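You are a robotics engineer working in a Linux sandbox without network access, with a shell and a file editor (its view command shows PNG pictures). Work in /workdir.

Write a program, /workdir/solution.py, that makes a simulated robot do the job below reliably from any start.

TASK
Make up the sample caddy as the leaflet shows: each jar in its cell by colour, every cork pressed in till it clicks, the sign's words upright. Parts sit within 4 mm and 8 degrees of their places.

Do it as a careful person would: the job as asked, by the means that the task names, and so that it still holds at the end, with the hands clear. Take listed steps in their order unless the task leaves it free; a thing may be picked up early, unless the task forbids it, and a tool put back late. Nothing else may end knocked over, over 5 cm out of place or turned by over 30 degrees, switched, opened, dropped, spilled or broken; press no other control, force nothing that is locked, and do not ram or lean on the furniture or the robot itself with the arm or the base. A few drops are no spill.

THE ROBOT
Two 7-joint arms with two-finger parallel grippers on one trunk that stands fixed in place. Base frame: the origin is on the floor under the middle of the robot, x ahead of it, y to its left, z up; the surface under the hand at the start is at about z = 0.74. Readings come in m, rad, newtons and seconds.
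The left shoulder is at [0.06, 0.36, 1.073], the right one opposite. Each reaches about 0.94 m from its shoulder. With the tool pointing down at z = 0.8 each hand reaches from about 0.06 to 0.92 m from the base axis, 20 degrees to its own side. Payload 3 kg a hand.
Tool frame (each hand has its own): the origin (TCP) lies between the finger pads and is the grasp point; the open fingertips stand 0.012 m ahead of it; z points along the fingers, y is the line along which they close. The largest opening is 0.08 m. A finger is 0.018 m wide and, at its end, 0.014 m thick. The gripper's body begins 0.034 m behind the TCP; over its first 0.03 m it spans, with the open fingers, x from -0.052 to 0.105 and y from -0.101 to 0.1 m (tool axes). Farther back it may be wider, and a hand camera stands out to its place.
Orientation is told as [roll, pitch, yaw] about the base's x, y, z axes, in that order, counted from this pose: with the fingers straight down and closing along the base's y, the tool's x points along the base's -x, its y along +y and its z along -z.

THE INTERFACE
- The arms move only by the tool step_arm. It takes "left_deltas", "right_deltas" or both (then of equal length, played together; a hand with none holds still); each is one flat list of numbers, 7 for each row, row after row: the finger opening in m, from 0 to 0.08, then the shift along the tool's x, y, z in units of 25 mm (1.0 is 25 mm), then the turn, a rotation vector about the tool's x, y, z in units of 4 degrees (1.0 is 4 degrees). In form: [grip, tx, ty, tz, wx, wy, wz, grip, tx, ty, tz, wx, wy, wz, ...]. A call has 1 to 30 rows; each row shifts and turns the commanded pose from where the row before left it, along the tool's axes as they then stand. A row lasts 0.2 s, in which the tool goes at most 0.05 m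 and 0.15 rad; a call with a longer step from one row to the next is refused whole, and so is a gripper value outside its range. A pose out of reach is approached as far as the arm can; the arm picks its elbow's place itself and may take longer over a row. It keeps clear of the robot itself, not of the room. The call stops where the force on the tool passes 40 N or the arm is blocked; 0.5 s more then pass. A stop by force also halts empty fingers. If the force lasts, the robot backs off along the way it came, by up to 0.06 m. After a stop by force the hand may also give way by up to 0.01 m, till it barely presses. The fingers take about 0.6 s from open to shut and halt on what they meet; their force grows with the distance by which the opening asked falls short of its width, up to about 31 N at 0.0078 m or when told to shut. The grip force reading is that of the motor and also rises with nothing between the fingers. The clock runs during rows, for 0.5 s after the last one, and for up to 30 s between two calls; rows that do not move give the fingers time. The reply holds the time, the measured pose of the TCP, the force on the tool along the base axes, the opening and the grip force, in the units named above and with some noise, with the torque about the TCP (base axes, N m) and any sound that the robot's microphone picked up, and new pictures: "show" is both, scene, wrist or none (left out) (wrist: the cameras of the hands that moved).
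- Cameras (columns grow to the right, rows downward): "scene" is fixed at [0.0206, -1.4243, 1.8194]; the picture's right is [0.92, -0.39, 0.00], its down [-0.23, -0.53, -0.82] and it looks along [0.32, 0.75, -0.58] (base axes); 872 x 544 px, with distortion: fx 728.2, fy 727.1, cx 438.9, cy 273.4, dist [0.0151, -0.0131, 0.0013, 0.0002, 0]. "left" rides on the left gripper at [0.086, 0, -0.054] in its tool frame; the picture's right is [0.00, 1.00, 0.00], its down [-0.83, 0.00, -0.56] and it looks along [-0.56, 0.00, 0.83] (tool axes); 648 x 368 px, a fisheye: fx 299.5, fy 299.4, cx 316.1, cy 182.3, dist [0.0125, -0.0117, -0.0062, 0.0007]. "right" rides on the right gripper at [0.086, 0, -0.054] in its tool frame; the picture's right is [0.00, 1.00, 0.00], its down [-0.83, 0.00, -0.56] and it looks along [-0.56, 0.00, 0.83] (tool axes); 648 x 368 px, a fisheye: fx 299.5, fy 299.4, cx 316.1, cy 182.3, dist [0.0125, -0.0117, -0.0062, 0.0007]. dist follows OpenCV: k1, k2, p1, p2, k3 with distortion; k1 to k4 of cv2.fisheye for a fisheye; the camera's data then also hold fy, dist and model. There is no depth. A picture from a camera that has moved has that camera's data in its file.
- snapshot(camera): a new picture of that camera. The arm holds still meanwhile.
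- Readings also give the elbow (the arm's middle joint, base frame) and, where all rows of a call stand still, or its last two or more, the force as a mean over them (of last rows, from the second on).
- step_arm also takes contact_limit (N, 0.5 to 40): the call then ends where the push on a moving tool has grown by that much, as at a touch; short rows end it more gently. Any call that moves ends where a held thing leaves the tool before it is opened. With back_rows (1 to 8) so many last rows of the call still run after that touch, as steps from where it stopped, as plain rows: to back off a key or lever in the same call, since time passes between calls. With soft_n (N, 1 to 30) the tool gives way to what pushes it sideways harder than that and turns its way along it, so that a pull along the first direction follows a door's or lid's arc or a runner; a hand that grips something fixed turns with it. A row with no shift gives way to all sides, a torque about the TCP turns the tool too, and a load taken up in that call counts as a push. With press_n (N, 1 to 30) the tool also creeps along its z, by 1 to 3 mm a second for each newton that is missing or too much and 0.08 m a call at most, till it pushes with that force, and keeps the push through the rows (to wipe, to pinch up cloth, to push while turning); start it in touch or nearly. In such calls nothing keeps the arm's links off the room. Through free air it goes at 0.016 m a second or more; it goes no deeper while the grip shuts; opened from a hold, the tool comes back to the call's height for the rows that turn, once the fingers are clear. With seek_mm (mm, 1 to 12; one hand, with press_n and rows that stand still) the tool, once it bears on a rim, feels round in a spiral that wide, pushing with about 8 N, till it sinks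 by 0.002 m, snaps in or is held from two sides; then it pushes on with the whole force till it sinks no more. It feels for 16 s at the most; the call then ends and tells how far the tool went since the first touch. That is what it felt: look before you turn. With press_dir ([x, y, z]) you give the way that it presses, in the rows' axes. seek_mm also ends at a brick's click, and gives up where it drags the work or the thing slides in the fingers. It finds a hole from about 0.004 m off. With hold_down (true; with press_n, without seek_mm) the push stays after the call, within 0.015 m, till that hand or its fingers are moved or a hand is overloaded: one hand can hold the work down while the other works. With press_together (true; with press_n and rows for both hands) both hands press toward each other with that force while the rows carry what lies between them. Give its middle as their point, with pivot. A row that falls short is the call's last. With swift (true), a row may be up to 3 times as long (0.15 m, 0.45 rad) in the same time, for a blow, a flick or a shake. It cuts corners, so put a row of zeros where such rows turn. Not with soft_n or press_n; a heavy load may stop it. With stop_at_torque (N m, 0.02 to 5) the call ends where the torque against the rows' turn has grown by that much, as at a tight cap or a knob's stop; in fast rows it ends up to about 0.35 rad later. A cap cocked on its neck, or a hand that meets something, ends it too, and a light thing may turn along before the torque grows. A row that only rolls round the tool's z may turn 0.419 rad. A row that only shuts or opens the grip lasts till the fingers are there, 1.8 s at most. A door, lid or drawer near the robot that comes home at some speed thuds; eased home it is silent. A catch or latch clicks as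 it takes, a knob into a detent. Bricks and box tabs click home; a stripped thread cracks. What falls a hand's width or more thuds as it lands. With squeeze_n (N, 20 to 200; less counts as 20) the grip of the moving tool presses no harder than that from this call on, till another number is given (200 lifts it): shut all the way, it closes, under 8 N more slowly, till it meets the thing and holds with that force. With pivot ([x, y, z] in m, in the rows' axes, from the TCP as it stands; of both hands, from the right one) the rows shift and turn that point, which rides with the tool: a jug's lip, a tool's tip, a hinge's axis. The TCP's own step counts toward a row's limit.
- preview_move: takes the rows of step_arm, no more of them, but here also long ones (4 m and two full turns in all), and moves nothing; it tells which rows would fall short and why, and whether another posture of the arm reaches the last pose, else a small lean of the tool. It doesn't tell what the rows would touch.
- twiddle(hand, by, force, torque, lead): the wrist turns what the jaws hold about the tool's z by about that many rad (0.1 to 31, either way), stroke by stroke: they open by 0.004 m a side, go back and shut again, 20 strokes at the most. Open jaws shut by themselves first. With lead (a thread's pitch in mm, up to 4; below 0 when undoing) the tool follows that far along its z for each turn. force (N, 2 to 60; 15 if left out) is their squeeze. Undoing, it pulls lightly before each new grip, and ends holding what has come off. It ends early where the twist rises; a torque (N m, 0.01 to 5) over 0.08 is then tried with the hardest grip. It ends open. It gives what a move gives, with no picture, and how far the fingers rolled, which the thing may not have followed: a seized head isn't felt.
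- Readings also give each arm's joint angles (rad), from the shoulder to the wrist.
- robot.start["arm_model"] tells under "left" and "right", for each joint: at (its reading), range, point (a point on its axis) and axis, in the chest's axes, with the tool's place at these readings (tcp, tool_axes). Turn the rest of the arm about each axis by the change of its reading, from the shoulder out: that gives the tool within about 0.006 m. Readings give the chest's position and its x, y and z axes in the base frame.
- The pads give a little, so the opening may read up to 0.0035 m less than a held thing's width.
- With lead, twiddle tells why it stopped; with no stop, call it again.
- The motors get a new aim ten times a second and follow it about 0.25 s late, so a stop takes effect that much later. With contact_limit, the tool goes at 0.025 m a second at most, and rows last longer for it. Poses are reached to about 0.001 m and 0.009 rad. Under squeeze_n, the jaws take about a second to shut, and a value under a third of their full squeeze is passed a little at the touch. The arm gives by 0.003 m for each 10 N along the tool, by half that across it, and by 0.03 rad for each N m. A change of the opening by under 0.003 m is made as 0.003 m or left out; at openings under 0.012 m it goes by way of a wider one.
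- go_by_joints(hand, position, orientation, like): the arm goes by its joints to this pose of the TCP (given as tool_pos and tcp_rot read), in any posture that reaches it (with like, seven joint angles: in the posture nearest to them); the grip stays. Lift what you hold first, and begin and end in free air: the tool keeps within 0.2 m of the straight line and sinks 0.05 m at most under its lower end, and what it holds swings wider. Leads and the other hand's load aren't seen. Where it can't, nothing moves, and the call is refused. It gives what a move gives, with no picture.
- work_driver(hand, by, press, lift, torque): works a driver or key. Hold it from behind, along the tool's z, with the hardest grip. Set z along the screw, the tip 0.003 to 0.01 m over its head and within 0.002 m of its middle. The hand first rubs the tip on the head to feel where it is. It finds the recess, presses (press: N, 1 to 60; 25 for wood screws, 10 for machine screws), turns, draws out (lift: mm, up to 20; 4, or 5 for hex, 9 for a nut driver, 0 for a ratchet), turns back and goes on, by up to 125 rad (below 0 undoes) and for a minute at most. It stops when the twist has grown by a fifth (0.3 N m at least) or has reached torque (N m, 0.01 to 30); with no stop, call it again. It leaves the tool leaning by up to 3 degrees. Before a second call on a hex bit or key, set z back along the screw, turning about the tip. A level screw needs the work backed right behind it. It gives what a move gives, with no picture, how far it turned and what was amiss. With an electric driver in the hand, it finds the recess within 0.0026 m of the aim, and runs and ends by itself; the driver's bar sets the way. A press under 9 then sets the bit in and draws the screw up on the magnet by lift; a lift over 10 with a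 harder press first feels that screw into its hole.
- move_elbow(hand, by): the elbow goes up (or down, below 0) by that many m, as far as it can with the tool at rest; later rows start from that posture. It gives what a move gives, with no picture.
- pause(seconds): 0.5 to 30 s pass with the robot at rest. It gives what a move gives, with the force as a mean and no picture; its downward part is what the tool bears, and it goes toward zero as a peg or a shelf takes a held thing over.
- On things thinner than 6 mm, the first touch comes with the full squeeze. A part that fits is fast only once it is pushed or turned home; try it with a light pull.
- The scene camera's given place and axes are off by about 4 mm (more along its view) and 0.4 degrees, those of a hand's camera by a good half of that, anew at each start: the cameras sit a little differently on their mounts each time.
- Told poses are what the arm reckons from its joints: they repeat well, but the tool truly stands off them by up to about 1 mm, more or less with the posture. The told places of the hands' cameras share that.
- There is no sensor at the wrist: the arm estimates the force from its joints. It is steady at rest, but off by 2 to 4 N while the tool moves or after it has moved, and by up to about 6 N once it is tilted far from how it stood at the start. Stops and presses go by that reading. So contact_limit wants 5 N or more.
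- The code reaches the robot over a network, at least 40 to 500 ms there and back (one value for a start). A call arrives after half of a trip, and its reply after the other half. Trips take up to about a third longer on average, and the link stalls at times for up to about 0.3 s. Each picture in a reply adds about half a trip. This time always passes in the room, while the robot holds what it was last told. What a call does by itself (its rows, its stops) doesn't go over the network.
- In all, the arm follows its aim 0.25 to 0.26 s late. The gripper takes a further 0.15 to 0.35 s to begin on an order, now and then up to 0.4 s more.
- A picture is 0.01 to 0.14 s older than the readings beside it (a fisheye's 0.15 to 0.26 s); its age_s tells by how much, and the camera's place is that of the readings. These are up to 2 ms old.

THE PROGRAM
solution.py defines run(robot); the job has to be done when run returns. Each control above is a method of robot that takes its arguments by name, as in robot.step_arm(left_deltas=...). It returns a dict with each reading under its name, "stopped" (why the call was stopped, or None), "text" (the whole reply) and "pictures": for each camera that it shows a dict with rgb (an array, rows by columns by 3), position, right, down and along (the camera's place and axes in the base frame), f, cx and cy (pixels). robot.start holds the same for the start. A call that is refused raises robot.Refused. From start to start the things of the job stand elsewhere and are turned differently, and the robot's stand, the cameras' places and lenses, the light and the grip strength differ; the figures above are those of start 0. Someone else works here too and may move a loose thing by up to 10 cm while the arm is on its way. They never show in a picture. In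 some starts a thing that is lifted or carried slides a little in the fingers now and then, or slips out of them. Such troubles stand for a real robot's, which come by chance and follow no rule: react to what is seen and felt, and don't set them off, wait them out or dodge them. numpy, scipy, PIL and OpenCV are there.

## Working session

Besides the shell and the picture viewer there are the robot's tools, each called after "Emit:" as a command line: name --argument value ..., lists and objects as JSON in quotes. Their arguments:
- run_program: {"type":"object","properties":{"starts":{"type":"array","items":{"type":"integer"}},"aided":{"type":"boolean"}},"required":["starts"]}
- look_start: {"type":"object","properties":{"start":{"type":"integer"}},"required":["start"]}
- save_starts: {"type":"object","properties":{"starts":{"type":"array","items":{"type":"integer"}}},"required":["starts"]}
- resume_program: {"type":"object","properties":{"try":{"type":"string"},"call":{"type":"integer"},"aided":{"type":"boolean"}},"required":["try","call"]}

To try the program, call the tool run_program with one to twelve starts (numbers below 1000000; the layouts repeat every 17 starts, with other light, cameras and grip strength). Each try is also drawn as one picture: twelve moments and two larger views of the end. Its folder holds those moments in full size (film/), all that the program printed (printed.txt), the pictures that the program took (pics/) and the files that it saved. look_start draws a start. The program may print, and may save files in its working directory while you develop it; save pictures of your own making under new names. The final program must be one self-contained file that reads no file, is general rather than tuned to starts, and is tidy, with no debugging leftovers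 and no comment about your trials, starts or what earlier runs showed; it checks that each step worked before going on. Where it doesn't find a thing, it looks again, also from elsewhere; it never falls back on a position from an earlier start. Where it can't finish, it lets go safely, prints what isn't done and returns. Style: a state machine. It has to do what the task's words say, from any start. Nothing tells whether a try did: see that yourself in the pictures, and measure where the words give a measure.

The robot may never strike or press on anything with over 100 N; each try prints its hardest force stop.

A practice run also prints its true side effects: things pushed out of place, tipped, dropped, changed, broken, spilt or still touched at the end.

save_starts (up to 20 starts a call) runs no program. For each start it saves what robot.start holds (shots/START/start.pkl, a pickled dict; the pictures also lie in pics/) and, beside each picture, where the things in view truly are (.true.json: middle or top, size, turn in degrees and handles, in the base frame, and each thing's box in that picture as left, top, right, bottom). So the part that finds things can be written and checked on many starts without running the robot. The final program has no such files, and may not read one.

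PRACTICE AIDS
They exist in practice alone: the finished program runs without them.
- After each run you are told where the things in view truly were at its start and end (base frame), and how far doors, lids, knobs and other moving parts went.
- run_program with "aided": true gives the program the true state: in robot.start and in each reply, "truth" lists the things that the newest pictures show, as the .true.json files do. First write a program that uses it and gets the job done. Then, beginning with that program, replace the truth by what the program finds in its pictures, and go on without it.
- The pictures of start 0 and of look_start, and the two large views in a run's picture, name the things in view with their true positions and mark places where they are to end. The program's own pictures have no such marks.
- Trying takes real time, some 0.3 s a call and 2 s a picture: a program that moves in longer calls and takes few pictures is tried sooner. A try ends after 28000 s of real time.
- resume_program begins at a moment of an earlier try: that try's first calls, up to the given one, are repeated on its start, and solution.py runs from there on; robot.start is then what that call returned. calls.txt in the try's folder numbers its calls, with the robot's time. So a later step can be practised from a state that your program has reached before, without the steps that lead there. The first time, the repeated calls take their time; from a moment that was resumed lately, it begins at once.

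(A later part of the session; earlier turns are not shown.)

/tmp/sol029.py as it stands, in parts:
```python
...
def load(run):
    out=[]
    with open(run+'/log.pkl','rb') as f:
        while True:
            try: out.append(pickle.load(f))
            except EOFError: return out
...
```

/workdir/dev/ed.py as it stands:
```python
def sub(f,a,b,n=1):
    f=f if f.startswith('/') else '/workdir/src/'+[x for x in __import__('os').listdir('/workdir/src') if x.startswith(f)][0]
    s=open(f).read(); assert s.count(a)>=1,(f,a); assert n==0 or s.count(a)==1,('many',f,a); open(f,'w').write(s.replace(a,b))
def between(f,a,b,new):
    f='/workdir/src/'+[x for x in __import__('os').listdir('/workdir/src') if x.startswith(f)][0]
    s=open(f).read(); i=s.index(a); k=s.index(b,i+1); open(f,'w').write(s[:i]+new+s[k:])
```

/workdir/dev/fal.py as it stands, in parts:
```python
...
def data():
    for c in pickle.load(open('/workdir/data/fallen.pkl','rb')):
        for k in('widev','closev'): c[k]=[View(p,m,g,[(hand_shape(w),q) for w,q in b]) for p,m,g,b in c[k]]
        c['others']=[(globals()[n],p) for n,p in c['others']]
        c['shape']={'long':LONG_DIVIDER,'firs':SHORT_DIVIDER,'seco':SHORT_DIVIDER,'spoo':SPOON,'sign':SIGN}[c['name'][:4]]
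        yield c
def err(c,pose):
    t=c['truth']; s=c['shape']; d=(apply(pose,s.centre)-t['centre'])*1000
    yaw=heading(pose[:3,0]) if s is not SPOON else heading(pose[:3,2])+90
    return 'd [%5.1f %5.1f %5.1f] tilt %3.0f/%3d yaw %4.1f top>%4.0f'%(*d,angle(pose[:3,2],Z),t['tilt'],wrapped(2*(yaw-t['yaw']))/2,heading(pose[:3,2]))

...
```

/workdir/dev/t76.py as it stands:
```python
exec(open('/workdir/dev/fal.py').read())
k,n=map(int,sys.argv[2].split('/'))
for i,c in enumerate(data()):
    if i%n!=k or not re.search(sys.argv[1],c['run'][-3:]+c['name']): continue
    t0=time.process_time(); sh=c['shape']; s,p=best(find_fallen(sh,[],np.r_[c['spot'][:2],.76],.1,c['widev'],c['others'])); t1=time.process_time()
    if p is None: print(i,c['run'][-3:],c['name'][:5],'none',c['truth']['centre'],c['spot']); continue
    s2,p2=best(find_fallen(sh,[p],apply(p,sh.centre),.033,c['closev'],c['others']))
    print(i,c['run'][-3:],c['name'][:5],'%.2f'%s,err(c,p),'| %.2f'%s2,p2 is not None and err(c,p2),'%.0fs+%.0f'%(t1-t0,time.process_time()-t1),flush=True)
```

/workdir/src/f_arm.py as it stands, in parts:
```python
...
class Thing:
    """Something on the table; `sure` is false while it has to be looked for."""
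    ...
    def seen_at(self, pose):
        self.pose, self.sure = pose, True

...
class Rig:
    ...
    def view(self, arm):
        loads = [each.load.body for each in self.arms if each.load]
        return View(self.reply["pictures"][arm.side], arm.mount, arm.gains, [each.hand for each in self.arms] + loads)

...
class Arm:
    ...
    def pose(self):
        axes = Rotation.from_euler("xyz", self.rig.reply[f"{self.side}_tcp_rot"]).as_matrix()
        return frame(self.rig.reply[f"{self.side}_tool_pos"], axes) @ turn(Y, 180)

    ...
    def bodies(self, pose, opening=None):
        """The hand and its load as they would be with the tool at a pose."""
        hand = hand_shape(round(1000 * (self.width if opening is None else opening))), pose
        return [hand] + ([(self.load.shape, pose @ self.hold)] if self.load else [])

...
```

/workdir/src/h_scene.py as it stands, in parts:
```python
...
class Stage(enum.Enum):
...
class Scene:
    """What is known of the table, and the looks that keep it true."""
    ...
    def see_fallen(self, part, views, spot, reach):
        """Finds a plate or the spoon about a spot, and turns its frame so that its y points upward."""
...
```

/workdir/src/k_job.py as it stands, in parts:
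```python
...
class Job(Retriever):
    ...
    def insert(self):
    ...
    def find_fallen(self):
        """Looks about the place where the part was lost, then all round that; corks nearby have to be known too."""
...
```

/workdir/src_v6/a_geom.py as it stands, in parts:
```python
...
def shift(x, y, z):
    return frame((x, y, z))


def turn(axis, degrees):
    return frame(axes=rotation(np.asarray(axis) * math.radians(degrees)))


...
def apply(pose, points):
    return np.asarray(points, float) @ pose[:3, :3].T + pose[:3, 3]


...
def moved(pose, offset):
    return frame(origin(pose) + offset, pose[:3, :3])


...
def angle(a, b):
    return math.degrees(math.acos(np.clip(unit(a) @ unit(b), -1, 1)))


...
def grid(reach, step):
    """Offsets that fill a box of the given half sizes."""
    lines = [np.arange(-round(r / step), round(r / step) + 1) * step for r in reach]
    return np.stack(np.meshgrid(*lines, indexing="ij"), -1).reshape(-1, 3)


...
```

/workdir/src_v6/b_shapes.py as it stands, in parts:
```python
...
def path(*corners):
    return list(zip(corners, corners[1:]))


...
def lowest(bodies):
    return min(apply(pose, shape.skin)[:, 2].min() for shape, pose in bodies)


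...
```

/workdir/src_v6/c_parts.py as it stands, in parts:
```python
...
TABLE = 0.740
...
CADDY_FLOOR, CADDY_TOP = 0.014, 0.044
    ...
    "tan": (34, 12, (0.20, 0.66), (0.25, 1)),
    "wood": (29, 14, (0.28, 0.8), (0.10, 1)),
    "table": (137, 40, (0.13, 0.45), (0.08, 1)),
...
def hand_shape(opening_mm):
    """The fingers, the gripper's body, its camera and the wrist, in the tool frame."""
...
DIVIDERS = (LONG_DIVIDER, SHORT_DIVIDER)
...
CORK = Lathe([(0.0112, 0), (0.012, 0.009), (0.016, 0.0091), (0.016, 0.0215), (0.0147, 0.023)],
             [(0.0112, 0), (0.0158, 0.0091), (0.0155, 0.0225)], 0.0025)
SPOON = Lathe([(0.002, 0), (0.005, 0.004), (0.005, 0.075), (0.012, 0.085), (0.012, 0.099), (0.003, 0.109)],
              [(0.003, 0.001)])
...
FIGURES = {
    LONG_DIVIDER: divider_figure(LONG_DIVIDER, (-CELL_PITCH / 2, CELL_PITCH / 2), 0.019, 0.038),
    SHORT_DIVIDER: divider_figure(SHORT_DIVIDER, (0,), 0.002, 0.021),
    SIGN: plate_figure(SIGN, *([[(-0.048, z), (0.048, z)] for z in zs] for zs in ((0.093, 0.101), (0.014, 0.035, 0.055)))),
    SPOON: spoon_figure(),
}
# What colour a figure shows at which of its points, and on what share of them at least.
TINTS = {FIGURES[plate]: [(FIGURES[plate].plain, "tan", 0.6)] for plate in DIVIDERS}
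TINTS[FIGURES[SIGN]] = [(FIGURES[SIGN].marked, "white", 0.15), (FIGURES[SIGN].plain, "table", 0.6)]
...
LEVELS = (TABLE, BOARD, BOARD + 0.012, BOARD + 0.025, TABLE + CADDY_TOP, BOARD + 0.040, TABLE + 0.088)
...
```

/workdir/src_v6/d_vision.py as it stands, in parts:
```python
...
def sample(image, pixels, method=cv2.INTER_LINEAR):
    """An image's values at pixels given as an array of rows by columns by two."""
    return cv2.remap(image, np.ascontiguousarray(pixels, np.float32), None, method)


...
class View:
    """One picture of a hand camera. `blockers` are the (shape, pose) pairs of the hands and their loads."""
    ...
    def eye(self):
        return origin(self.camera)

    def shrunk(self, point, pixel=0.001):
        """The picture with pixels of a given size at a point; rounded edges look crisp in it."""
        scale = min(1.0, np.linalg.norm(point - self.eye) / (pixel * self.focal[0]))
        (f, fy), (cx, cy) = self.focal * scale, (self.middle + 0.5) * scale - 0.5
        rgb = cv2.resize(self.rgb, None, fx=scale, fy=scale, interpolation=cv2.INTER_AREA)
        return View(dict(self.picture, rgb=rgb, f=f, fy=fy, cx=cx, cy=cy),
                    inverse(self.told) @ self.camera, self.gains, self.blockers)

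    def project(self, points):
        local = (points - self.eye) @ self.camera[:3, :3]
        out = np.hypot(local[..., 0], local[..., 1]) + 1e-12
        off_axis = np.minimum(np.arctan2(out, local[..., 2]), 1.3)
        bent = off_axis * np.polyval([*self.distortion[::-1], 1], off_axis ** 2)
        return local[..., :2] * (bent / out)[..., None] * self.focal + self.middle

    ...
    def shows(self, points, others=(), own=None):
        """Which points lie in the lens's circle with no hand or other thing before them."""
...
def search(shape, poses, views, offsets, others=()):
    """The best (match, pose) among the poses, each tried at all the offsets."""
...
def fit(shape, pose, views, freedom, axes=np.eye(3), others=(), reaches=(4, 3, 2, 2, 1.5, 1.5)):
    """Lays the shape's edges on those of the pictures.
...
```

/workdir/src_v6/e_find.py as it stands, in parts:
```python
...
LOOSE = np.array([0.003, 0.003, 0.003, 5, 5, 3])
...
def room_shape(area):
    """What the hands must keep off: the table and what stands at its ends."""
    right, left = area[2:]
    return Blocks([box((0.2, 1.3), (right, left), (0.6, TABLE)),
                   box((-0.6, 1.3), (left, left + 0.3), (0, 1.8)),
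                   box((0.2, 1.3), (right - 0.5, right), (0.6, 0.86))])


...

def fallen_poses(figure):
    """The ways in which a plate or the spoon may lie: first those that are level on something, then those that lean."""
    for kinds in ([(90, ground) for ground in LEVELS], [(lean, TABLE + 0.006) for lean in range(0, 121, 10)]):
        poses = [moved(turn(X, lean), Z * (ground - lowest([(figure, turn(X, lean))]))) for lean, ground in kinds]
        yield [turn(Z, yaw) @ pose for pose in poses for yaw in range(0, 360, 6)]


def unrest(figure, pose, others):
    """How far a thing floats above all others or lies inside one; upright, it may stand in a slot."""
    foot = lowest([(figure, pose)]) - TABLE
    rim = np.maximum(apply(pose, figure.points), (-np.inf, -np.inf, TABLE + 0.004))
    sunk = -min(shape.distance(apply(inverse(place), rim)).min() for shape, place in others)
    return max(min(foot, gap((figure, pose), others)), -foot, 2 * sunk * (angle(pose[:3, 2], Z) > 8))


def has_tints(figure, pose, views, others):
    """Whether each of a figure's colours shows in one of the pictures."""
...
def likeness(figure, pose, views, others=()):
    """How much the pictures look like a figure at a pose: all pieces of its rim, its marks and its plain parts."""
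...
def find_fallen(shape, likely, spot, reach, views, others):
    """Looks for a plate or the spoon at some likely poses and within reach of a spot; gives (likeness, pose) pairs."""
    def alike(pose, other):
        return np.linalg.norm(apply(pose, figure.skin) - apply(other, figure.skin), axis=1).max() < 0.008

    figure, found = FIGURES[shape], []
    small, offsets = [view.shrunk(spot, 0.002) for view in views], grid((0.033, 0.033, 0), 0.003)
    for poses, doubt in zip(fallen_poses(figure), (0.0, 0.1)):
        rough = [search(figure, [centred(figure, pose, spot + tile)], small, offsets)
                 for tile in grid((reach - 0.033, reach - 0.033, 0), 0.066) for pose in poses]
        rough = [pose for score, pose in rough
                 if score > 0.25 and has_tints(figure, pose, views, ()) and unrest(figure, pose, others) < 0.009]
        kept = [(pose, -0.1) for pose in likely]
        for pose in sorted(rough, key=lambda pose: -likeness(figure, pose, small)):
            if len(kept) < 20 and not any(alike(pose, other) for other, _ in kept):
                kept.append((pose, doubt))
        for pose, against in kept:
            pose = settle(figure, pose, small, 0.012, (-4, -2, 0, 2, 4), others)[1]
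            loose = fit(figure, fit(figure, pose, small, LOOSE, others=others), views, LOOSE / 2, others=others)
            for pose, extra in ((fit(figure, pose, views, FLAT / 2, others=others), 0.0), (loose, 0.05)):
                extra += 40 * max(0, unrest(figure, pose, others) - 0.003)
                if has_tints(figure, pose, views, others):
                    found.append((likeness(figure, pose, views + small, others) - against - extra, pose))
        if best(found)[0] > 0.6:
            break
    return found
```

View /workdir/v/a.png

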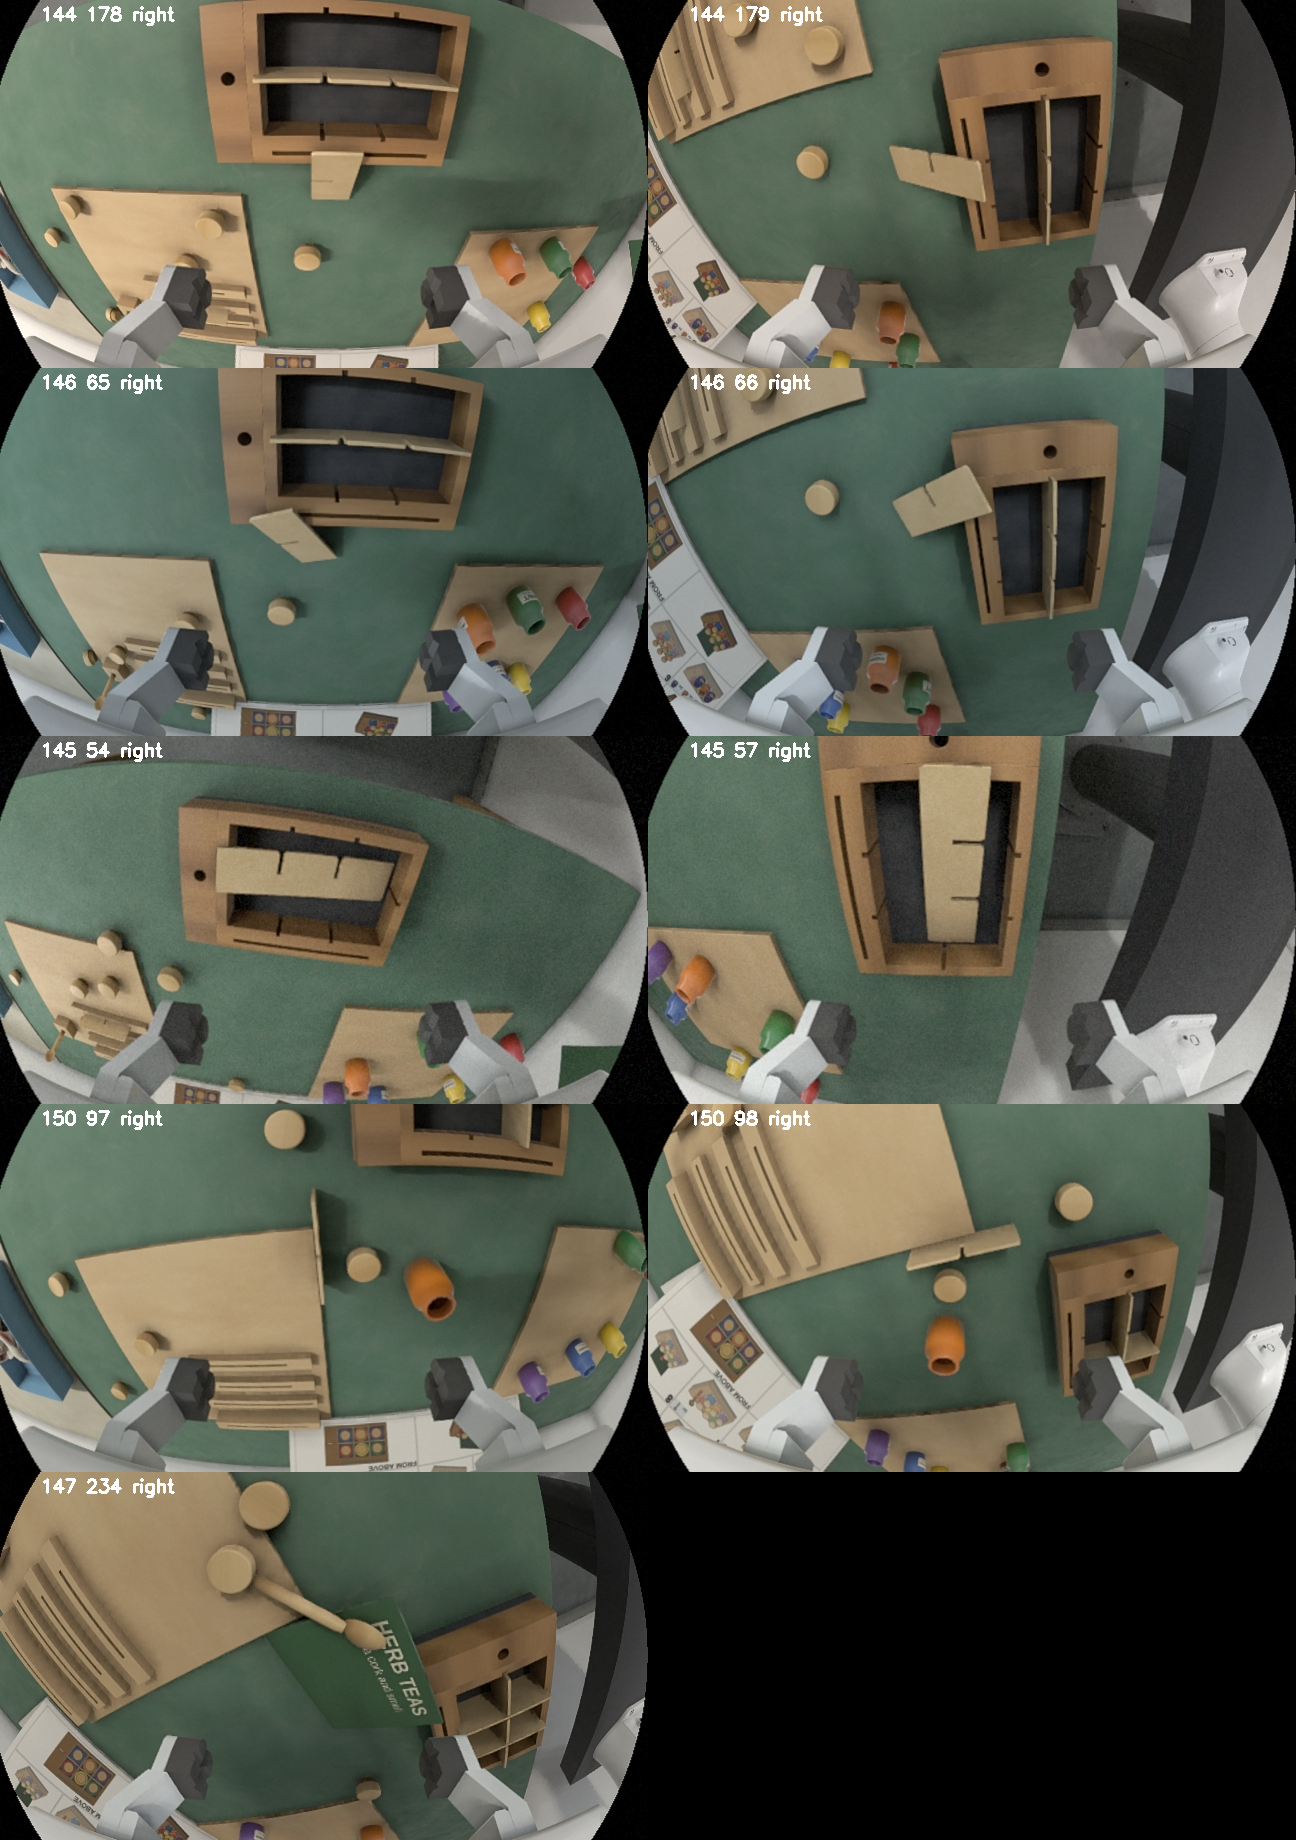

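```bash
cd /workdir; sleep 240; cat /tmp/d1.txt /tmp/d2.txt; ls data/f29*; cat dev/t60.py | head -40
```

```text
short {'first short divider': 12, 'sign': 16}
144 17 183
short {'long divider': 15, 'sign': 38}
145 2 58
short {'first short divider': 12, 'sign': 35, 'spoon': 10}
146 2 69
short {'second short divider': 9, 'sign': 36, 'spoon': 11}
150 4 101
full {'spoon': 13}
141 2 335
short {'first short divider': 15, 'sign': 13, 'spoon': 10}
147 21 236
data/f29_141.pkl
data/f29_144.pkl
data/f29_145.pkl
data/f29_146.pkl
data/f29_147.pkl
data/f29_150.pkl
exec(open('/workdir/dev/vz.py').read())
import ast
def cases(pattern='019_start*'):
    out=[]
    for d in sorted(glob.glob('/workdir/runs/'+pattern)):
        run=os.path.basename(d); wide=None
        for l in open(d+'/log.txt'):
            m=re.search(r'DATA (.*) wide (\d+) (\d+) spot \[(.*?)\] (.*)',l)
            if m:
                out.append(dict(run=run,name=m.group(1),wide=int(m.group(3)),spot=np.array(m.group(4).split(),float),truth=ast.literal_eval(m.group(5)),close=None))
            m=re.search(r'DATA (.*) close (\d+) (.*)',l)
            if m: out[-1].update(close=int(m.group(2)),truth=ast.literal_eval(m.group(3)))
    return out
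_cache={}
def pics(run,n):
    if _cache.get('run')!=run: _cache.update(run=run,L=loadn(run),M=mounts_of(run))
    L=_cache['L']; idx=[i for i in range(n+1) if L[i][2].get('pictures')][-2:]
    return [views_of(L[i][2],_cache['M'])[0] for i in idx]
if __name__=='__main__':
    ims=[]
    for c in cases():
        if sys.argv[1] in c['name'] and c['close']:
            for v in pics(c['run'],c['close']):
                u=v.project(np.array([c['truth']['centre']]))[0]
                im=cv2.getRectSubPix(np.clip(v.rgb[:,:,::-1]*1.2,0,255).astype(np.uint8),(300,230),(float(u[0]),float(max(u[1],115))))
                im=cv2.rotate(im,cv2.ROTATE_180); cv2.putText(im,c['run'][-3:]+' '+c['name'][:5],(3,15),0,.5,(0,255,255),1); ims.append(im)
    while len(ims)%6: ims.append(ims[0]*0)
    cv2.imwrite('/workdir/v/a.png',np.vstack([np.hstack(ims[i:i+6]) for i in range(0,len(ims),6)]))
```

```bash
cd /workdir; cat > dev/f29.py <<'E'
exec(open('/workdir/dev/fal.py').read())
TN={'long':'long','firs':'short','seco':'short','spoo':'spoon','sign':'sign'}
def scene_from(c):
    s=Scene(); s.caddy.seen_at(c['caddy']); s.rack.seen_at(c['rack']); s.boards=c['boards']; s.area=c['area']; s.room=[(room_shape(s.area),np.eye(4))]
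    if c['leaflet'] is not None: s.leaflet.seen_at(c['leaflet'])
    for p in s.parts:
        p.pose,p.sure,st,ir=c['parts'][p.name]; p.stage=Stage[st]; p.in_rack=p.rack_seat if ir else None
    s.loose_corks=[Thing('cork',CORK,p) for p in c['corks']]
    return s,next(p for p in s.parts if p.name==c['name'])
def data29(pat='.'):
    for f in sorted(glob.glob('/workdir/data/f29_*.pkl')):
        for c in pickle.load(open(f,'rb'))['cases']:
            c['key']='%d:%d %s'%(c['start'],c['n'],c['name'][:5])
            if not re.search(pat,c['key']): continue
            c['V']=[View(dict(p,rgb=cv2.imdecode(png,1)),m,g,[(hand_shape(w),q) for w,q in b]) for p,png,m,g,b in c['views']]
            c['scene'],c['part']=scene_from(c); c['shape']=c['part'].shape
            T=[t for t in c['truth'] if TN[c['name'][:4]] in t['name']]
            twins=[p.centre for p in c['scene'].parts if p is not c['part'] and p.sure and p.shape is c['shape']]
            T=[t for t in T if all(np.linalg.norm(t['centre']-w)>.012 for w in twins)]
            c['truth']=T[-1] if T else None
            yield c
def hsv(view,pts):
    ok=view.shows(pts); 
    if ok.sum()<3: return None
    f=sample(view.smooth,view.project(pts[ok][None]))/255; return np.median(cv2.cvtColor(f,cv2.COLOR_RGB2HSV)[0],0)
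E
cat > dev/t80.py <<'E'
exec(open('/workdir/dev/f29.py').read())
np.set_printoptions(precision=2,suppress=True)
wall=np.array([(x,y,CADDY_TOP) for x in (.064,.09) for y in np.linspace(-.05,.05,11)])
for c in list(data29('long|firs|seco'))+[dict(c,V=c['closev'],key=c['run']+c['name'][:5],caddy=c['others'][0][1]) for c in data() if c['shape'] in DIVIDERS]:
    t=c['truth']; o=c['key']
    for v in c['V']:
        o+=' | caddy %s'%hsv(v,apply(c['caddy'],wall))
        if t: o+=' div %s'%hsv(v,np.array(t['centre'])+grid((.008,.008,0),.004))
    print(o,t and (t['centre'],t['tilt']))
E
python3 dev/t80.py
```

```text
144:179 first | caddy [28.77  0.48  0.56] div [38.36  0.39  0.63] | caddy [29.12  0.52  0.47] div [38.25  0.4   0.55] ([0.488, 0.019, 0.769], 90)
144:181 first | caddy [29.18  0.54  0.49] div [37.14  0.4   0.47] | caddy [29.44  0.54  0.49] div [36.68  0.41  0.5 ] ([0.488, 0.019, 0.769], 90)
145:55 long  | caddy [29.36  0.48  0.52] div [38.08  0.4   0.57] | caddy [30.09  0.52  0.54] div [37.74  0.4   0.62] ([0.386, 0.029, 0.771], 90)
145:57 long  | caddy [28.7   0.46  0.56] div [38.32  0.39  0.61] | caddy [30.93  0.5   0.51] div [38.16  0.4   0.59] ([0.386, 0.029, 0.771], 90)
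146:66 first | caddy [28.28  0.48  0.46] div [36.18  0.4   0.55] | caddy [29.02  0.53  0.44] div [36.51  0.4   0.54] ([0.488, -0.021, 0.77], 77)
146:68 first | caddy [28.96  0.53  0.42] div [36.37  0.4   0.49] | caddy [29.25  0.55  0.45] div [36.34  0.4   0.56] ([0.488, -0.021, 0.77], 77)
147:165 first | caddy [28.28  0.44  0.41] div [36.72  0.39  0.54] | caddy [28.86  0.5   0.35] div [36.86  0.4   0.48] ([0.408, 0.073, 0.794], 90)
147:168 first | caddy [28.15  0.49  0.39] div [35.96  0.4   0.45] | caddy None div [35.84  0.41  0.42] ([0.408, 0.073, 0.794], 90)
147:179 first | caddy [31.16  0.53  0.35] div [37.44  0.39  0.51] | caddy [30.31  0.53  0.35] div [37.62  0.39  0.5 ] ([0.401, -0.073, 0.785], 90)
150:85 secon | caddy [29.66  0.52  0.42] div [36.92  0.4   0.59] | caddy [29.87  0.53  0.38] div [36.56  0.4   0.51] ([0.538, -0.017, 0.748], 108)
150:87 secon | caddy None div [36.79  0.4   0.51] | caddy [29.84  0.53  0.4 ] div [36.82  0.41  0.5 ] ([0.538, -0.017, 0.748], 108)
150:98 secon | caddy [29.3   0.52  0.37] div [38.15  0.42  0.37] | caddy [29.97  0.53  0.39] div [36.49  0.41  0.42] ([0.541, -0.019, 0.76], 180)
150:100 secon | caddy None div [36.68  0.4   0.5 ] | caddy [30.11  0.52  0.36] div [36.75  0.42  0.42] ([0.541, -0.019, 0.76], 180)
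019_start120long  | caddy [28.77  0.46  0.51] div [37.84  0.39  0.6 ] | caddy [29.37  0.52  0.61] div [37.91  0.39  0.66] ([0.489, -0.019, 0.741], 90)
019_start120first | caddy None div [37.75  0.37  0.69] | caddy None div [37.64  0.37  0.72] ([0.657, -0.107, 0.749], 90)
019_start121secon | caddy None div [35.58  0.42  0.39] | caddy None div [34.56  0.41  0.44] ([0.745, -0.172, 0.768], 4)
019_start122long  | caddy None div [38.14  0.38  0.6 ] | caddy [29.03  0.53  0.41] div [37.78  0.39  0.57] ([0.596, -0.076, 0.759], 90)
019_start122first | caddy None div [38.45  0.38  0.62] | caddy [29.48  0.54  0.43] div [38.1   0.38  0.61] ([0.561, -0.09, 0.758], 93)
019_start123long  | caddy None div [38.63  0.37  0.92] | caddy [29.23  0.51  0.63] div [38.65  0.37  0.87] ([0.636, -0.097, 0.749], 90)
019_start123first | caddy None div [38.6   0.36  0.89] | caddy [28.82  0.48  0.59] div [38.56  0.36  0.91] ([0.641, -0.145, 0.752], 90)
019_start126long  | caddy None div [34.72  0.42  0.41] | caddy None div [34.68  0.45  0.36] ([0.753, -0.254, 0.765], 32)
019_start126first | caddy None div [37.55  0.39  0.59] | caddy [29.3   0.53  0.42] div [37.9   0.39  0.63] ([0.594, -0.147, 0.746], 97)
019_start128long  | caddy [29.09  0.49  0.47] div [37.99  0.41  0.59] | caddy [29.47  0.54  0.46] div [38.22  0.4   0.55] ([0.488, -0.053, 0.741], 90)
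019_start128secon | caddy None div [38.76  0.4   0.64] | caddy None div [38.83  0.4   0.59] ([0.726, -0.27, 0.761], 90)
```

```bash
cd /workdir; python3 - <<'E'
import sys; sys.path.insert(0,'dev')
from ed import *
sub('c_','''    "wood": (''','''    "pale": (39, 6.5, (0.25, 0.52), (0.15, 1)),
    "wood": (''')
sub('c_','''[(FIGURES[plate].plain, "tan", 0.6)]''','''[(FIGURES[plate].plain, "pale", 0.5)]''')
between('e_','def fallen_poses','def unrest','''def fallen_poses(figure):
    """The ways in which a plate or the spoon may lie: first those that are level on something, then those that lean."""
    level = [(turn(X, 90), ground) for ground in LEVELS]
    leaning = [(turn(X, lean), TABLE + 0.006) for lean in range(0, 41, 10)]
    leaning += [(turn(Y, slope) @ turn(Z, spin) @ turn(X, 90), TABLE + 0.006)
                for slope in (10, 20, 30, 40) for spin in range(0, 360, 45)]
    for kinds in (level, leaning):
        poses = [moved(pose, Z * (ground - lowest([(figure, pose)]))) for pose, ground in kinds]
        yield [turn(Z, yaw) @ pose for pose in poses for yaw in range(0, 360, 6)]


''')
E
cat > dev/t81.py <<'E'
exec(open('/workdir/dev/f29.py').read())
k,n=map(int,sys.argv[2].split('/')); last=None; i=0
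for c in data29(sys.argv[1]):
    sig=(c['start'],c['name'],c['truth'] and tuple(np.round(c['truth']['centre'],2)),c['reach'])
    if sig==last: continue
    last=sig; i+=1
    if i%n!=k: continue
    s,p=c['scene'],c['part']; t0=time.process_time(); sc=[]
    _b=best
    def best(f): r=_b(list(f)); sc.append(r[0]); return r
    try: s.see_fallen(p,c['V'],c['spot'],c['reach']); o=err(c,p.pose) if c['truth'] else 'FOUND? %s'%np.round(p.centre,3); o+=' pitch %.0f'%(90-angle(p.pose[:3,0],Z))
    except Trouble: o='none %s'%(c['truth'] and (c['truth']['centre'],c['truth']['tilt'],np.round(c['spot'],3)),)
    best=_b
    print(c['key'],c['reach'],'%.2f'%sc[-1],o,'%.0fs'%(time.process_time()-t0),flush=True)
E
cat /tmp/d1.txt /tmp/d2.txt | grep -v -e short -e full; timeout 560 python3 dev/t81.py 'long|firs|seco' 0/1
```

```text
144 17 183
145 2 58
146 2 69
150 4 101
141 2 335
148 3 326
147 21 236
144:179 first 0.1 0.90 d [ -1.4  -1.1   1.3] tilt  88/ 90 yaw -0.4 top>  89 pitch 32 55s
144:181 first 0.033 0.00 none ([0.488, 0.019, 0.769], 90, array([ 0.384, -0.064,  0.786])) 6s
145:55 long  0.1 0.78 d [ -6.3   2.3  14.5] tilt  90/ 90 yaw  7.5 top>-175 pitch 0 11s
145:57 long  0.033 0.83 d [ -4.6   1.8  14.5] tilt  90/ 90 yaw  5.8 top>-176 pitch 0 5s
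146:66 first 0.1 0.96 d [ -0.3   0.2   2.9] tilt  77/ 77 yaw -0.4 top> 110 pitch 29 53s
146:68 first 0.033 0.00 none ([0.488, -0.021, 0.77], 77, array([ 0.388, -0.055,  0.79 ])) 6s
147:165 first 0.1 1.13 d [ -0.7  -0.8  -0.1] tilt  91/ 90 yaw -0.6 top>  92 pitch 8 11s
147:168 first 0.033 1.28 d [ -1.5  -0.6  -0.1] tilt  91/ 90 yaw -0.7 top>  92 pitch 8 4s
147:179 first 0.033 1.26 d [ -1.0  -0.6   1.9] tilt  92/ 90 yaw  0.1 top> -92 pitch 0 4s
150:85 secon 0.1 0.94 d [ -0.2  -1.2   1.0] tilt 104/108 yaw  0.3 top>  90 pitch -0 10s
150:87 secon 0.033 1.11 d [ -0.4  -1.6   1.0] tilt 104/108 yaw  0.2 top>  90 pitch -0 4s
150:98 secon 0.1 0.61 d [  0.1   0.3  -0.5] tilt   2/180 yaw  0.1 top> 110 pitch -1 56s
150:100 secon 0.033 0.57 d [-21.5 -100.7   5.0] tilt  26/180 yaw -89.6 top>-178 pitch -1 12s
```

```bash
cd /workdir; sed -i 's/if best(found)\[0\] > 0.6:\n            break\n    return found/X/' src/e_find.py; python3 - <<'E'
import sys; sys.path.insert(0,'dev')
from ed import *
sub('e_','''        if best(found)[0] > 0.6:
            break
    return found''','''        if best(found)[0] > 0.88:
            break
    return found''')
E
(python3 dev/t81.py '145' 0/1; python3 dev/t76.py . 0/1) > /tmp/o76.txt 2>&1 &
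sleep 500; cat /tmp/o76.txt /tmp/d2.txt; ps aux | grep dump29
```

```text
145:55 long  0.1 0.78 d [ -6.3   2.3  14.5] tilt  90/ 90 yaw  7.5 top>-175 pitch 0 63s
145:57 long  0.033 0.83 d [ -4.6   1.8  14.5] tilt  90/ 90 yaw  5.8 top>-176 pitch 0 10s
0 120 long  0.96 d [ -0.5   0.9   0.5] tilt  90/ 90 yaw -0.6 top>-180 | 1.06 d [ -0.5   1.1   0.5] tilt  90/ 90 yaw -0.6 top>-180 11s+3
1 120 first 1.12 d [  0.1   1.2   0.5] tilt  90/ 90 yaw  0.1 top> 174 | 1.25 d [  0.1   1.6   0.5] tilt  90/ 90 yaw  0.1 top> 174 9s+2
2 120 spoon 0.95 d [  0.7   1.1   0.0] tilt  90/ 90 yaw -0.3 top>-169 | 1.07 d [  0.7   1.3   0.0] tilt  90/ 90 yaw  0.0 top>-169 8s+1
3 120 sign 0.93 d [  0.8  -1.0   0.5] tilt  90/ 90 yaw -0.2 top>-150 | 0.99 d [ -3.4  -1.4   2.0] tilt  93/ 90 yaw  0.1 top>-150 12s+3
4 121 secon 0.52 d [ 42.1 -19.0  -3.9] tilt  30/  4 yaw -17.9 top> 162 | 0.60 d [  9.5   1.1  -2.7] tilt  20/  4 yaw  2.0 top>-178 58s+9
5 121 spoon 0.76 d [-14.0  64.9  38.0] tilt  40/ 90 yaw 31.6 top>-170 | 0.55 d [-10.1  61.1  45.9] tilt  24/ 90 yaw  3.3 top> 161 53s+6
6 121 sign 0.64 d [  7.4   2.8   0.5] tilt  90/ 90 yaw  5.3 top>-145 | 0.92 d [ -3.6   1.5   1.9] tilt  93/ 90 yaw  0.3 top>-150 74s+3
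7 122 long  1.10 d [  0.2  -1.4   0.2] tilt  91/ 90 yaw -0.4 top> 173 | 1.27 d [ -0.3  -1.4   0.2] tilt  91/ 90 yaw -0.5 top> 173 12s+3
8 122 first 1.05 d [  0.2  -1.6   0.7] tilt  91/ 93 yaw  0.2 top> 146 | 1.19 d [  0.2  -1.4   0.7] tilt  91/ 93 yaw  0.3 top> 146 9s+2
9 122 spoon 0.74 d [ 96.3  39.1  38.0] tilt  40/ 90 yaw 36.8 top>-171 | 0.71 d [127.0  72.2  26.2] tilt 123/ 90 yaw 53.8 top>  26 52s+7
10 122 sign 0.61 d [  8.5   2.6   0.5] tilt  90/ 90 yaw  5.8 top>-144 | 0.91 d [ -0.3   1.1   0.5] tilt  90/ 90 yaw  2.6 top>-147 68s+3
short {'first short divider': 15, 'sign': 13, 'spoon': 10}
147 21 236
short {'long divider': 3, 'sign': 4, 'spoon': 12}
Giving up: the long divider offers no grip.
151 22 176
full {'spoon': 5}
140 7 386
full {'spoon': 11}
Giving up: the spoon offers no grip.
142 24 442
agent    13538  0.0  0.0   4320  2652 ?        S    21:55   0:00 grep dump29
```

```bash
cd /workdir; cat /tmp/o76.txt | tail -n +14; tail -4 /tmp/d2.txt; ps aux | grep -e dump29 -e t76 | head -3; diff -r src src_v6 | grep -c '^[<>]'
```

```text
11 123 long  1.08 d [  1.9   1.4   0.5] tilt  90/ 90 yaw -0.2 top>-161 | 1.21 d [  1.9   1.4   0.5] tilt  90/ 90 yaw -0.4 top>-161 11s+3
12 123 first 1.04 d [  3.4   1.0  -2.5] tilt  90/ 90 yaw -1.2 top> 170 | 1.14 d [  1.5   1.2   1.7] tilt  90/ 90 yaw -0.4 top> 171 10s+2
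13 123 spoon 0.71 d [139.5  62.5  27.2] tilt 119/ 90 yaw -29.2 top> -60 | 0.74 d [128.9  83.0  27.2] tilt 117/ 90 yaw 75.1 top>  44 57s+7
14 123 sign 0.70 d [ -2.0  -3.5   8.5] tilt  90/ 90 yaw  2.3 top>-148 | 0.98 d [ -0.9  -0.7   0.5] tilt  90/ 90 yaw  0.1 top>-150 72s+3
15 124 sign 0.74 d [ -3.3   3.5 -22.9] tilt  70/ 90 yaw  0.3 top>-180 | 0.82 d [ -3.7   2.6 -22.9] tilt  70/ 90 yaw  0.5 top>-180 76s+13
16 124 spoon 0.64 d [ -4.5  42.2  45.9] tilt  20/ 90 yaw 48.2 top>-174 | 0.42 d [  8.6  49.6  11.6] tilt  93/ 90 yaw -28.9 top> -71 62s+10
full {'spoon': 5}
143 6 416
full {'spoon': 3}
149 6 403
agent    13686  0.0  0.0   4320  2648 ?        S    22:01   0:00 grep -e dump29 -e t76
32
```

```bash
cd /workdir; pkill -f t76.py; cat > dev/t82.py <<'E'
exec(open('/workdir/dev/fal.py').read())
k,n=map(int,sys.argv[2].split('/'))
fp=fallen_poses
fallen_poses=lambda f: [next(fp(f))]
for i,c in enumerate(c for c in data() if re.search(sys.argv[1],c['run'][-3:]+c['name'])):
    if i%n!=k: continue
    sh=c['shape']; s,p=best(find_fallen(sh,[],np.r_[c['spot'][:2],.76],.1,c['widev'],c['others']))
    t=c['truth']
    s2,p2=best(find_fallen(sh,[],np.array(t['centre']),.033,c['closev'],c['others']))
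    print(i,c['run'][-3:],c['name'][:5],t['centre'],t['tilt'],np.round(c['spot'][:2],2),'%.2f'%s,p is not None and err(c,p),'| %.2f'%s2,p2 is not None and err(c,p2),flush=True)
E
python3 dev/t82.py spoon 0/2 > /tmp/a.txt & python3 dev/t82.py spoon 1/2 > /tmp/b.txt; wait; sort -n /tmp/a.txt /tmp/b.txt; python3 dev/t60.py spoon
```

```text
0 120 spoon [0.398, -0.128, 0.745] 90 [ 0.42 -0.08] 0.95 d [  0.7   1.1   0.0] tilt  90/ 90 yaw -0.3 top>-169 | 0.97 d [  0.7   1.3   0.0] tilt  90/ 90 yaw  0.0 top>-169
1 121 spoon [0.845, -0.291, 0.753] 90 [ 0.76 -0.3 ] 0.71 d [ -4.4   0.2   0.0] tilt  90/ 90 yaw -1.7 top> -24 | 0.78 d [ -2.6   1.1   0.0] tilt  90/ 90 yaw -4.8 top> -27
2 122 spoon [0.647, -0.246, 0.753] 90 [ 0.66 -0.24] 0.62 d [ -0.1  -2.9   0.0] tilt  90/ 90 yaw  0.1 top> 152 | 0.73 d [ -0.2  -2.5  -0.0] tilt  90/ 90 yaw  0.8 top> 153
3 123 spoon [0.645, -0.251, 0.753] 90 [ 0.69 -0.26] 0.65 d [  1.3   0.3   0.0] tilt  90/ 90 yaw -3.1 top> 146 | 0.68 d [  1.4  -0.1   0.0] tilt  90/ 90 yaw -4.0 top> 145
4 124 spoon [0.677, -0.304, 0.753] 90 [ 0.7 -0.3] 0.62 d [  0.7  -1.7   0.0] tilt  90/ 90 yaw -2.0 top> 136 | 0.62 d [  1.1  -2.0  -1.0] tilt  94/ 90 yaw -2.3 top> 136
5 126 spoon [0.748, -0.347, 0.765] 90 [ 0.73 -0.37] 0.57 d [  1.9  -2.7  -0.0] tilt  90/ 90 yaw -1.1 top> 158 | 0.58 d [  1.7  -2.6  -0.0] tilt  90/ 90 yaw -0.2 top> 159
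6 128 spoon [0.682, -0.388, 0.753] 90 [ 0.73 -0.37] 0.64 d [  1.5  -0.9   0.0] tilt  90/ 90 yaw -2.1 top> 162 | 0.69 d [  0.6  -0.6   0.0] tilt  90/ 90 yaw -1.7 top> 162
7 130 spoon [0.621, -0.247, 0.753] 90 [ 0.64 -0.25] 0.74 d [ -1.0   1.8   0.0] tilt  90/ 90 yaw  1.9 top> 152 | 0.79 d [  0.3   1.3   0.0] tilt  90/ 90 yaw -0.8 top> 149
8 131 spoon [0.593, -0.195, 0.753] 90 [ 0.62 -0.21] 0.64 d [-59.9 -116.8   0.0] tilt  90/ 90 yaw -68.4 top>  81 | 0.63 d [ -0.3  -1.3   0.0] tilt  90/ 90 yaw -2.5 top> 147
9 133 spoon [0.633, -0.162, 0.753] 90 [ 0.66 -0.18] 0.63 d [ -0.1  -1.4   0.0] tilt  90/ 90 yaw  2.5 top> 151 | 0.67 d [  0.3  -1.1   0.0] tilt  90/ 90 yaw  1.5 top> 149
10 135 spoon [0.401, -0.133, 0.745] 90 [ 0.43 -0.06] 0.89 d [  0.1  -0.7   0.0] tilt  90/ 90 yaw -0.8 top>-150 | 0.87 d [  0.1   0.1   0.0] tilt  90/ 90 yaw -0.6 top>-150
```

```bash
cd /workdir; python3 - <<'E'
import sys; sys.path.insert(0,'dev')
from ed import *
sub('e_','''        if best(found)[0] > 0.88:''','''        if best(found)[0] > (0.6 if shape is SPOON else 0.88):''')
E
cat > dev/t83.py <<'E'
exec(open('/workdir/dev/f29.py').read())
def probe(c,V,others):
    sh=c['shape']; F=FIGURES[sh]; t=c['truth']; small=[v.shrunk(np.array(t['centre']),.002) for v in V]; out=[]
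    for yaw in (0,180):
      for sg in (1,-1):
        for pitch in range(-40,41,10):
            P=shift(*t['centre'])@turn(Z,t['yaw']+yaw)@turn(Y,pitch)@turn(X,sg*t['tilt'])@shift(0,0,-sh.height/2)
            P=fit(F,fit(F,P,small,LOOSE,others=others),V,LOOSE/2,others=others)
            out.append((likeness(F,P,V+small,others),P))
    for s,P in sorted(out,key=lambda e:-e[0])[:3]:
        print('%.2f'%s,err(c,P),'pitch %.0f'%(90-angle(P[:3,0],Z)),'unrest %.1f'%(1e3*unrest(F,P,others)),has_tints(F,P,V,others),'foot %.3f'%lowest([(F,P)]))
for c in data29('145'):
    print(c['key'],c['truth']); probe(c,c['V'],c['scene'].bodies(c['part']))
for i,c in enumerate(data()):
    if i in (4,15,17,19,27,37): print(i,c['name'],c['truth']); probe(c,c['closev'],c['others'])
E
python3 dev/t83.py
```

```text
145:55 long  {'name': 'long divider', 'centre': [0.386, 0.029, 0.771], 'size': [0.151, 0.003, 0.04], 'yaw': -92.0, 'tilt': 90, 'foot_top_z': [0.754, 0.789]}
1.11 d [  1.2   0.7   1.7] tilt  91/ 90 yaw  0.4 top> 179 pitch 12 unrest 0.7 True foot 0.755
1.11 d [  1.2   0.7   1.7] tilt  91/ 90 yaw  0.4 top> 179 pitch -12 unrest 0.7 True foot 0.755
1.11 d [  1.2   0.7   1.7] tilt  91/ 90 yaw  0.4 top> 179 pitch -12 unrest 0.7 True foot 0.755
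145:57 long  {'name': 'long divider', 'centre': [0.386, 0.029, 0.771], 'size': [0.151, 0.003, 0.04], 'yaw': -92.0, 'tilt': 90, 'foot_top_z': [0.754, 0.789]}
1.12 d [  1.2   0.4   1.7] tilt  91/ 90 yaw  0.4 top> 179 pitch 12 unrest 0.5 True foot 0.755
1.12 d [  1.2   0.4   1.7] tilt  91/ 90 yaw  0.4 top> 179 pitch -12 unrest 0.5 True foot 0.755
1.12 d [  1.2   0.4   1.7] tilt  91/ 90 yaw  0.4 top> 179 pitch 12 unrest 0.5 True foot 0.755
4 second short divider {'name': 'short divider', 'centre': [0.745, -0.172, 0.768], 'size': [0.102, 0.003, 0.04], 'yaw': -90.0, 'tilt': 4, 'foot_top_z': [0.748, 0.788]}
0.41 d [ -1.0  -0.9  -0.3] tilt   4/  4 yaw -0.5 top>  16 pitch -1 unrest 0.0 True foot 0.747
0.41 d [ -1.0  -0.9  -0.3] tilt   4/  4 yaw -0.5 top>  16 pitch 1 unrest 0.0 True foot 0.747
0.40 d [  0.3  -0.8  -0.2] tilt   7/  4 yaw -0.9 top>-123 pitch 6 unrest 0.0 True foot 0.743
15 sign {'name': 'header sign', 'centre': [0.739, -0.193, 0.79], 'size': [0.13, 0.003, 0.115], 'yaw': -90.0, 'tilt': 90, 'foot_top_z': [0.788, 0.791]}
1.02 d [ -0.0  -1.9   1.0] tilt  90/ 90 yaw  0.2 top>-180 pitch 0 unrest 28.9 True foot 0.789
1.02 d [ -0.0  -1.9   1.0] tilt  90/ 90 yaw  0.2 top>-180 pitch -0 unrest 28.9 True foot 0.789
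1.02 d [ -0.0  -1.9   1.0] tilt  90/ 90 yaw  0.2 top>-180 pitch 0 unrest 28.9 True foot 0.789
17 long divider {'name': 'long divider', 'centre': [0.753, -0.254, 0.765], 'size': [0.151, 0.003, 0.04], 'yaw': -89.0, 'tilt': 32, 'foot_top_z': [0.748, 0.783]}
0.53 d [ -0.5  -1.0   1.2] tilt  34/ 32 yaw  0.6 top>-180 pitch 1 unrest -0.6 True foot 0.747
0.53 d [ -0.5  -1.0   1.2] tilt  34/ 32 yaw  0.6 top>-180 pitch -1 unrest -0.6 True foot 0.747
0.50 d [ -0.1   0.4  -1.6] tilt  33/ 32 yaw  2.8 top>-158 pitch -12 unrest 9.2 True foot 0.731
19 spoon {'name': 'sample spoon', 'centre': [0.748, -0.347, 0.765], 'size': [0.025, 0.01, 0.109], 'yaw': 69.0, 'tilt': 90, 'foot_top_z': [0.758, 0.772]}
0.61 d [  1.0  -2.3   1.1] tilt  89/ 90 yaw -0.1 top> 159 pitch 10 unrest -1.5 True foot 0.758
0.61 d [  1.0  -2.3   1.1] tilt  89/ 90 yaw -0.1 top> 159 pitch -10 unrest -1.5 True foot 0.758
0.60 d [  1.0  -2.3   1.0] tilt  89/ 90 yaw -0.2 top> 159 pitch 0 unrest -0.0 True foot 0.760
27 spoon {'name': 'sample spoon', 'centre': [0.593, -0.195, 0.753], 'size': [0.025, 0.01, 0.109], 'yaw': -121.0, 'tilt': 90, 'foot_top_z': [0.747, 0.76]}
0.67 d [ -0.9  -1.4  -1.0] tilt  92/ 90 yaw -0.1 top> 149 pitch 33 unrest 8.0 True foot 0.739
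0.67 d [ -0.9  -1.4  -1.0] tilt  92/ 90 yaw -0.1 top> 149 pitch -33 unrest 8.0 True foot 0.739
0.66 d [ -0.3  -1.1  -1.0] tilt  91/ 90 yaw -0.1 top> 149 pitch 5 unrest -3.0 True foot 0.745
37 sign {'name': 'header sign', 'centre': [0.398, 0.172, 0.741], 'size': [0.13, 0.003, 0.115], 'yaw': -180.0, 'tilt': 90, 'foot_top_z': [0.74, 0.743]}
0.56 d [ -1.3  -1.4  -1.7] tilt  94/ 90 yaw  0.9 top>  92 pitch -10 unrest 17.3 True foot 0.723
0.56 d [ -1.3  -1.4  -1.7] tilt  94/ 90 yaw  0.9 top>  92 pitch 10 unrest 17.3 True foot 0.723
0.56 d [ -1.2  -1.8  -1.5] tilt  94/ 90 yaw  0.9 top>  90 pitch -9 unrest 16.2 True foot 0.724
```

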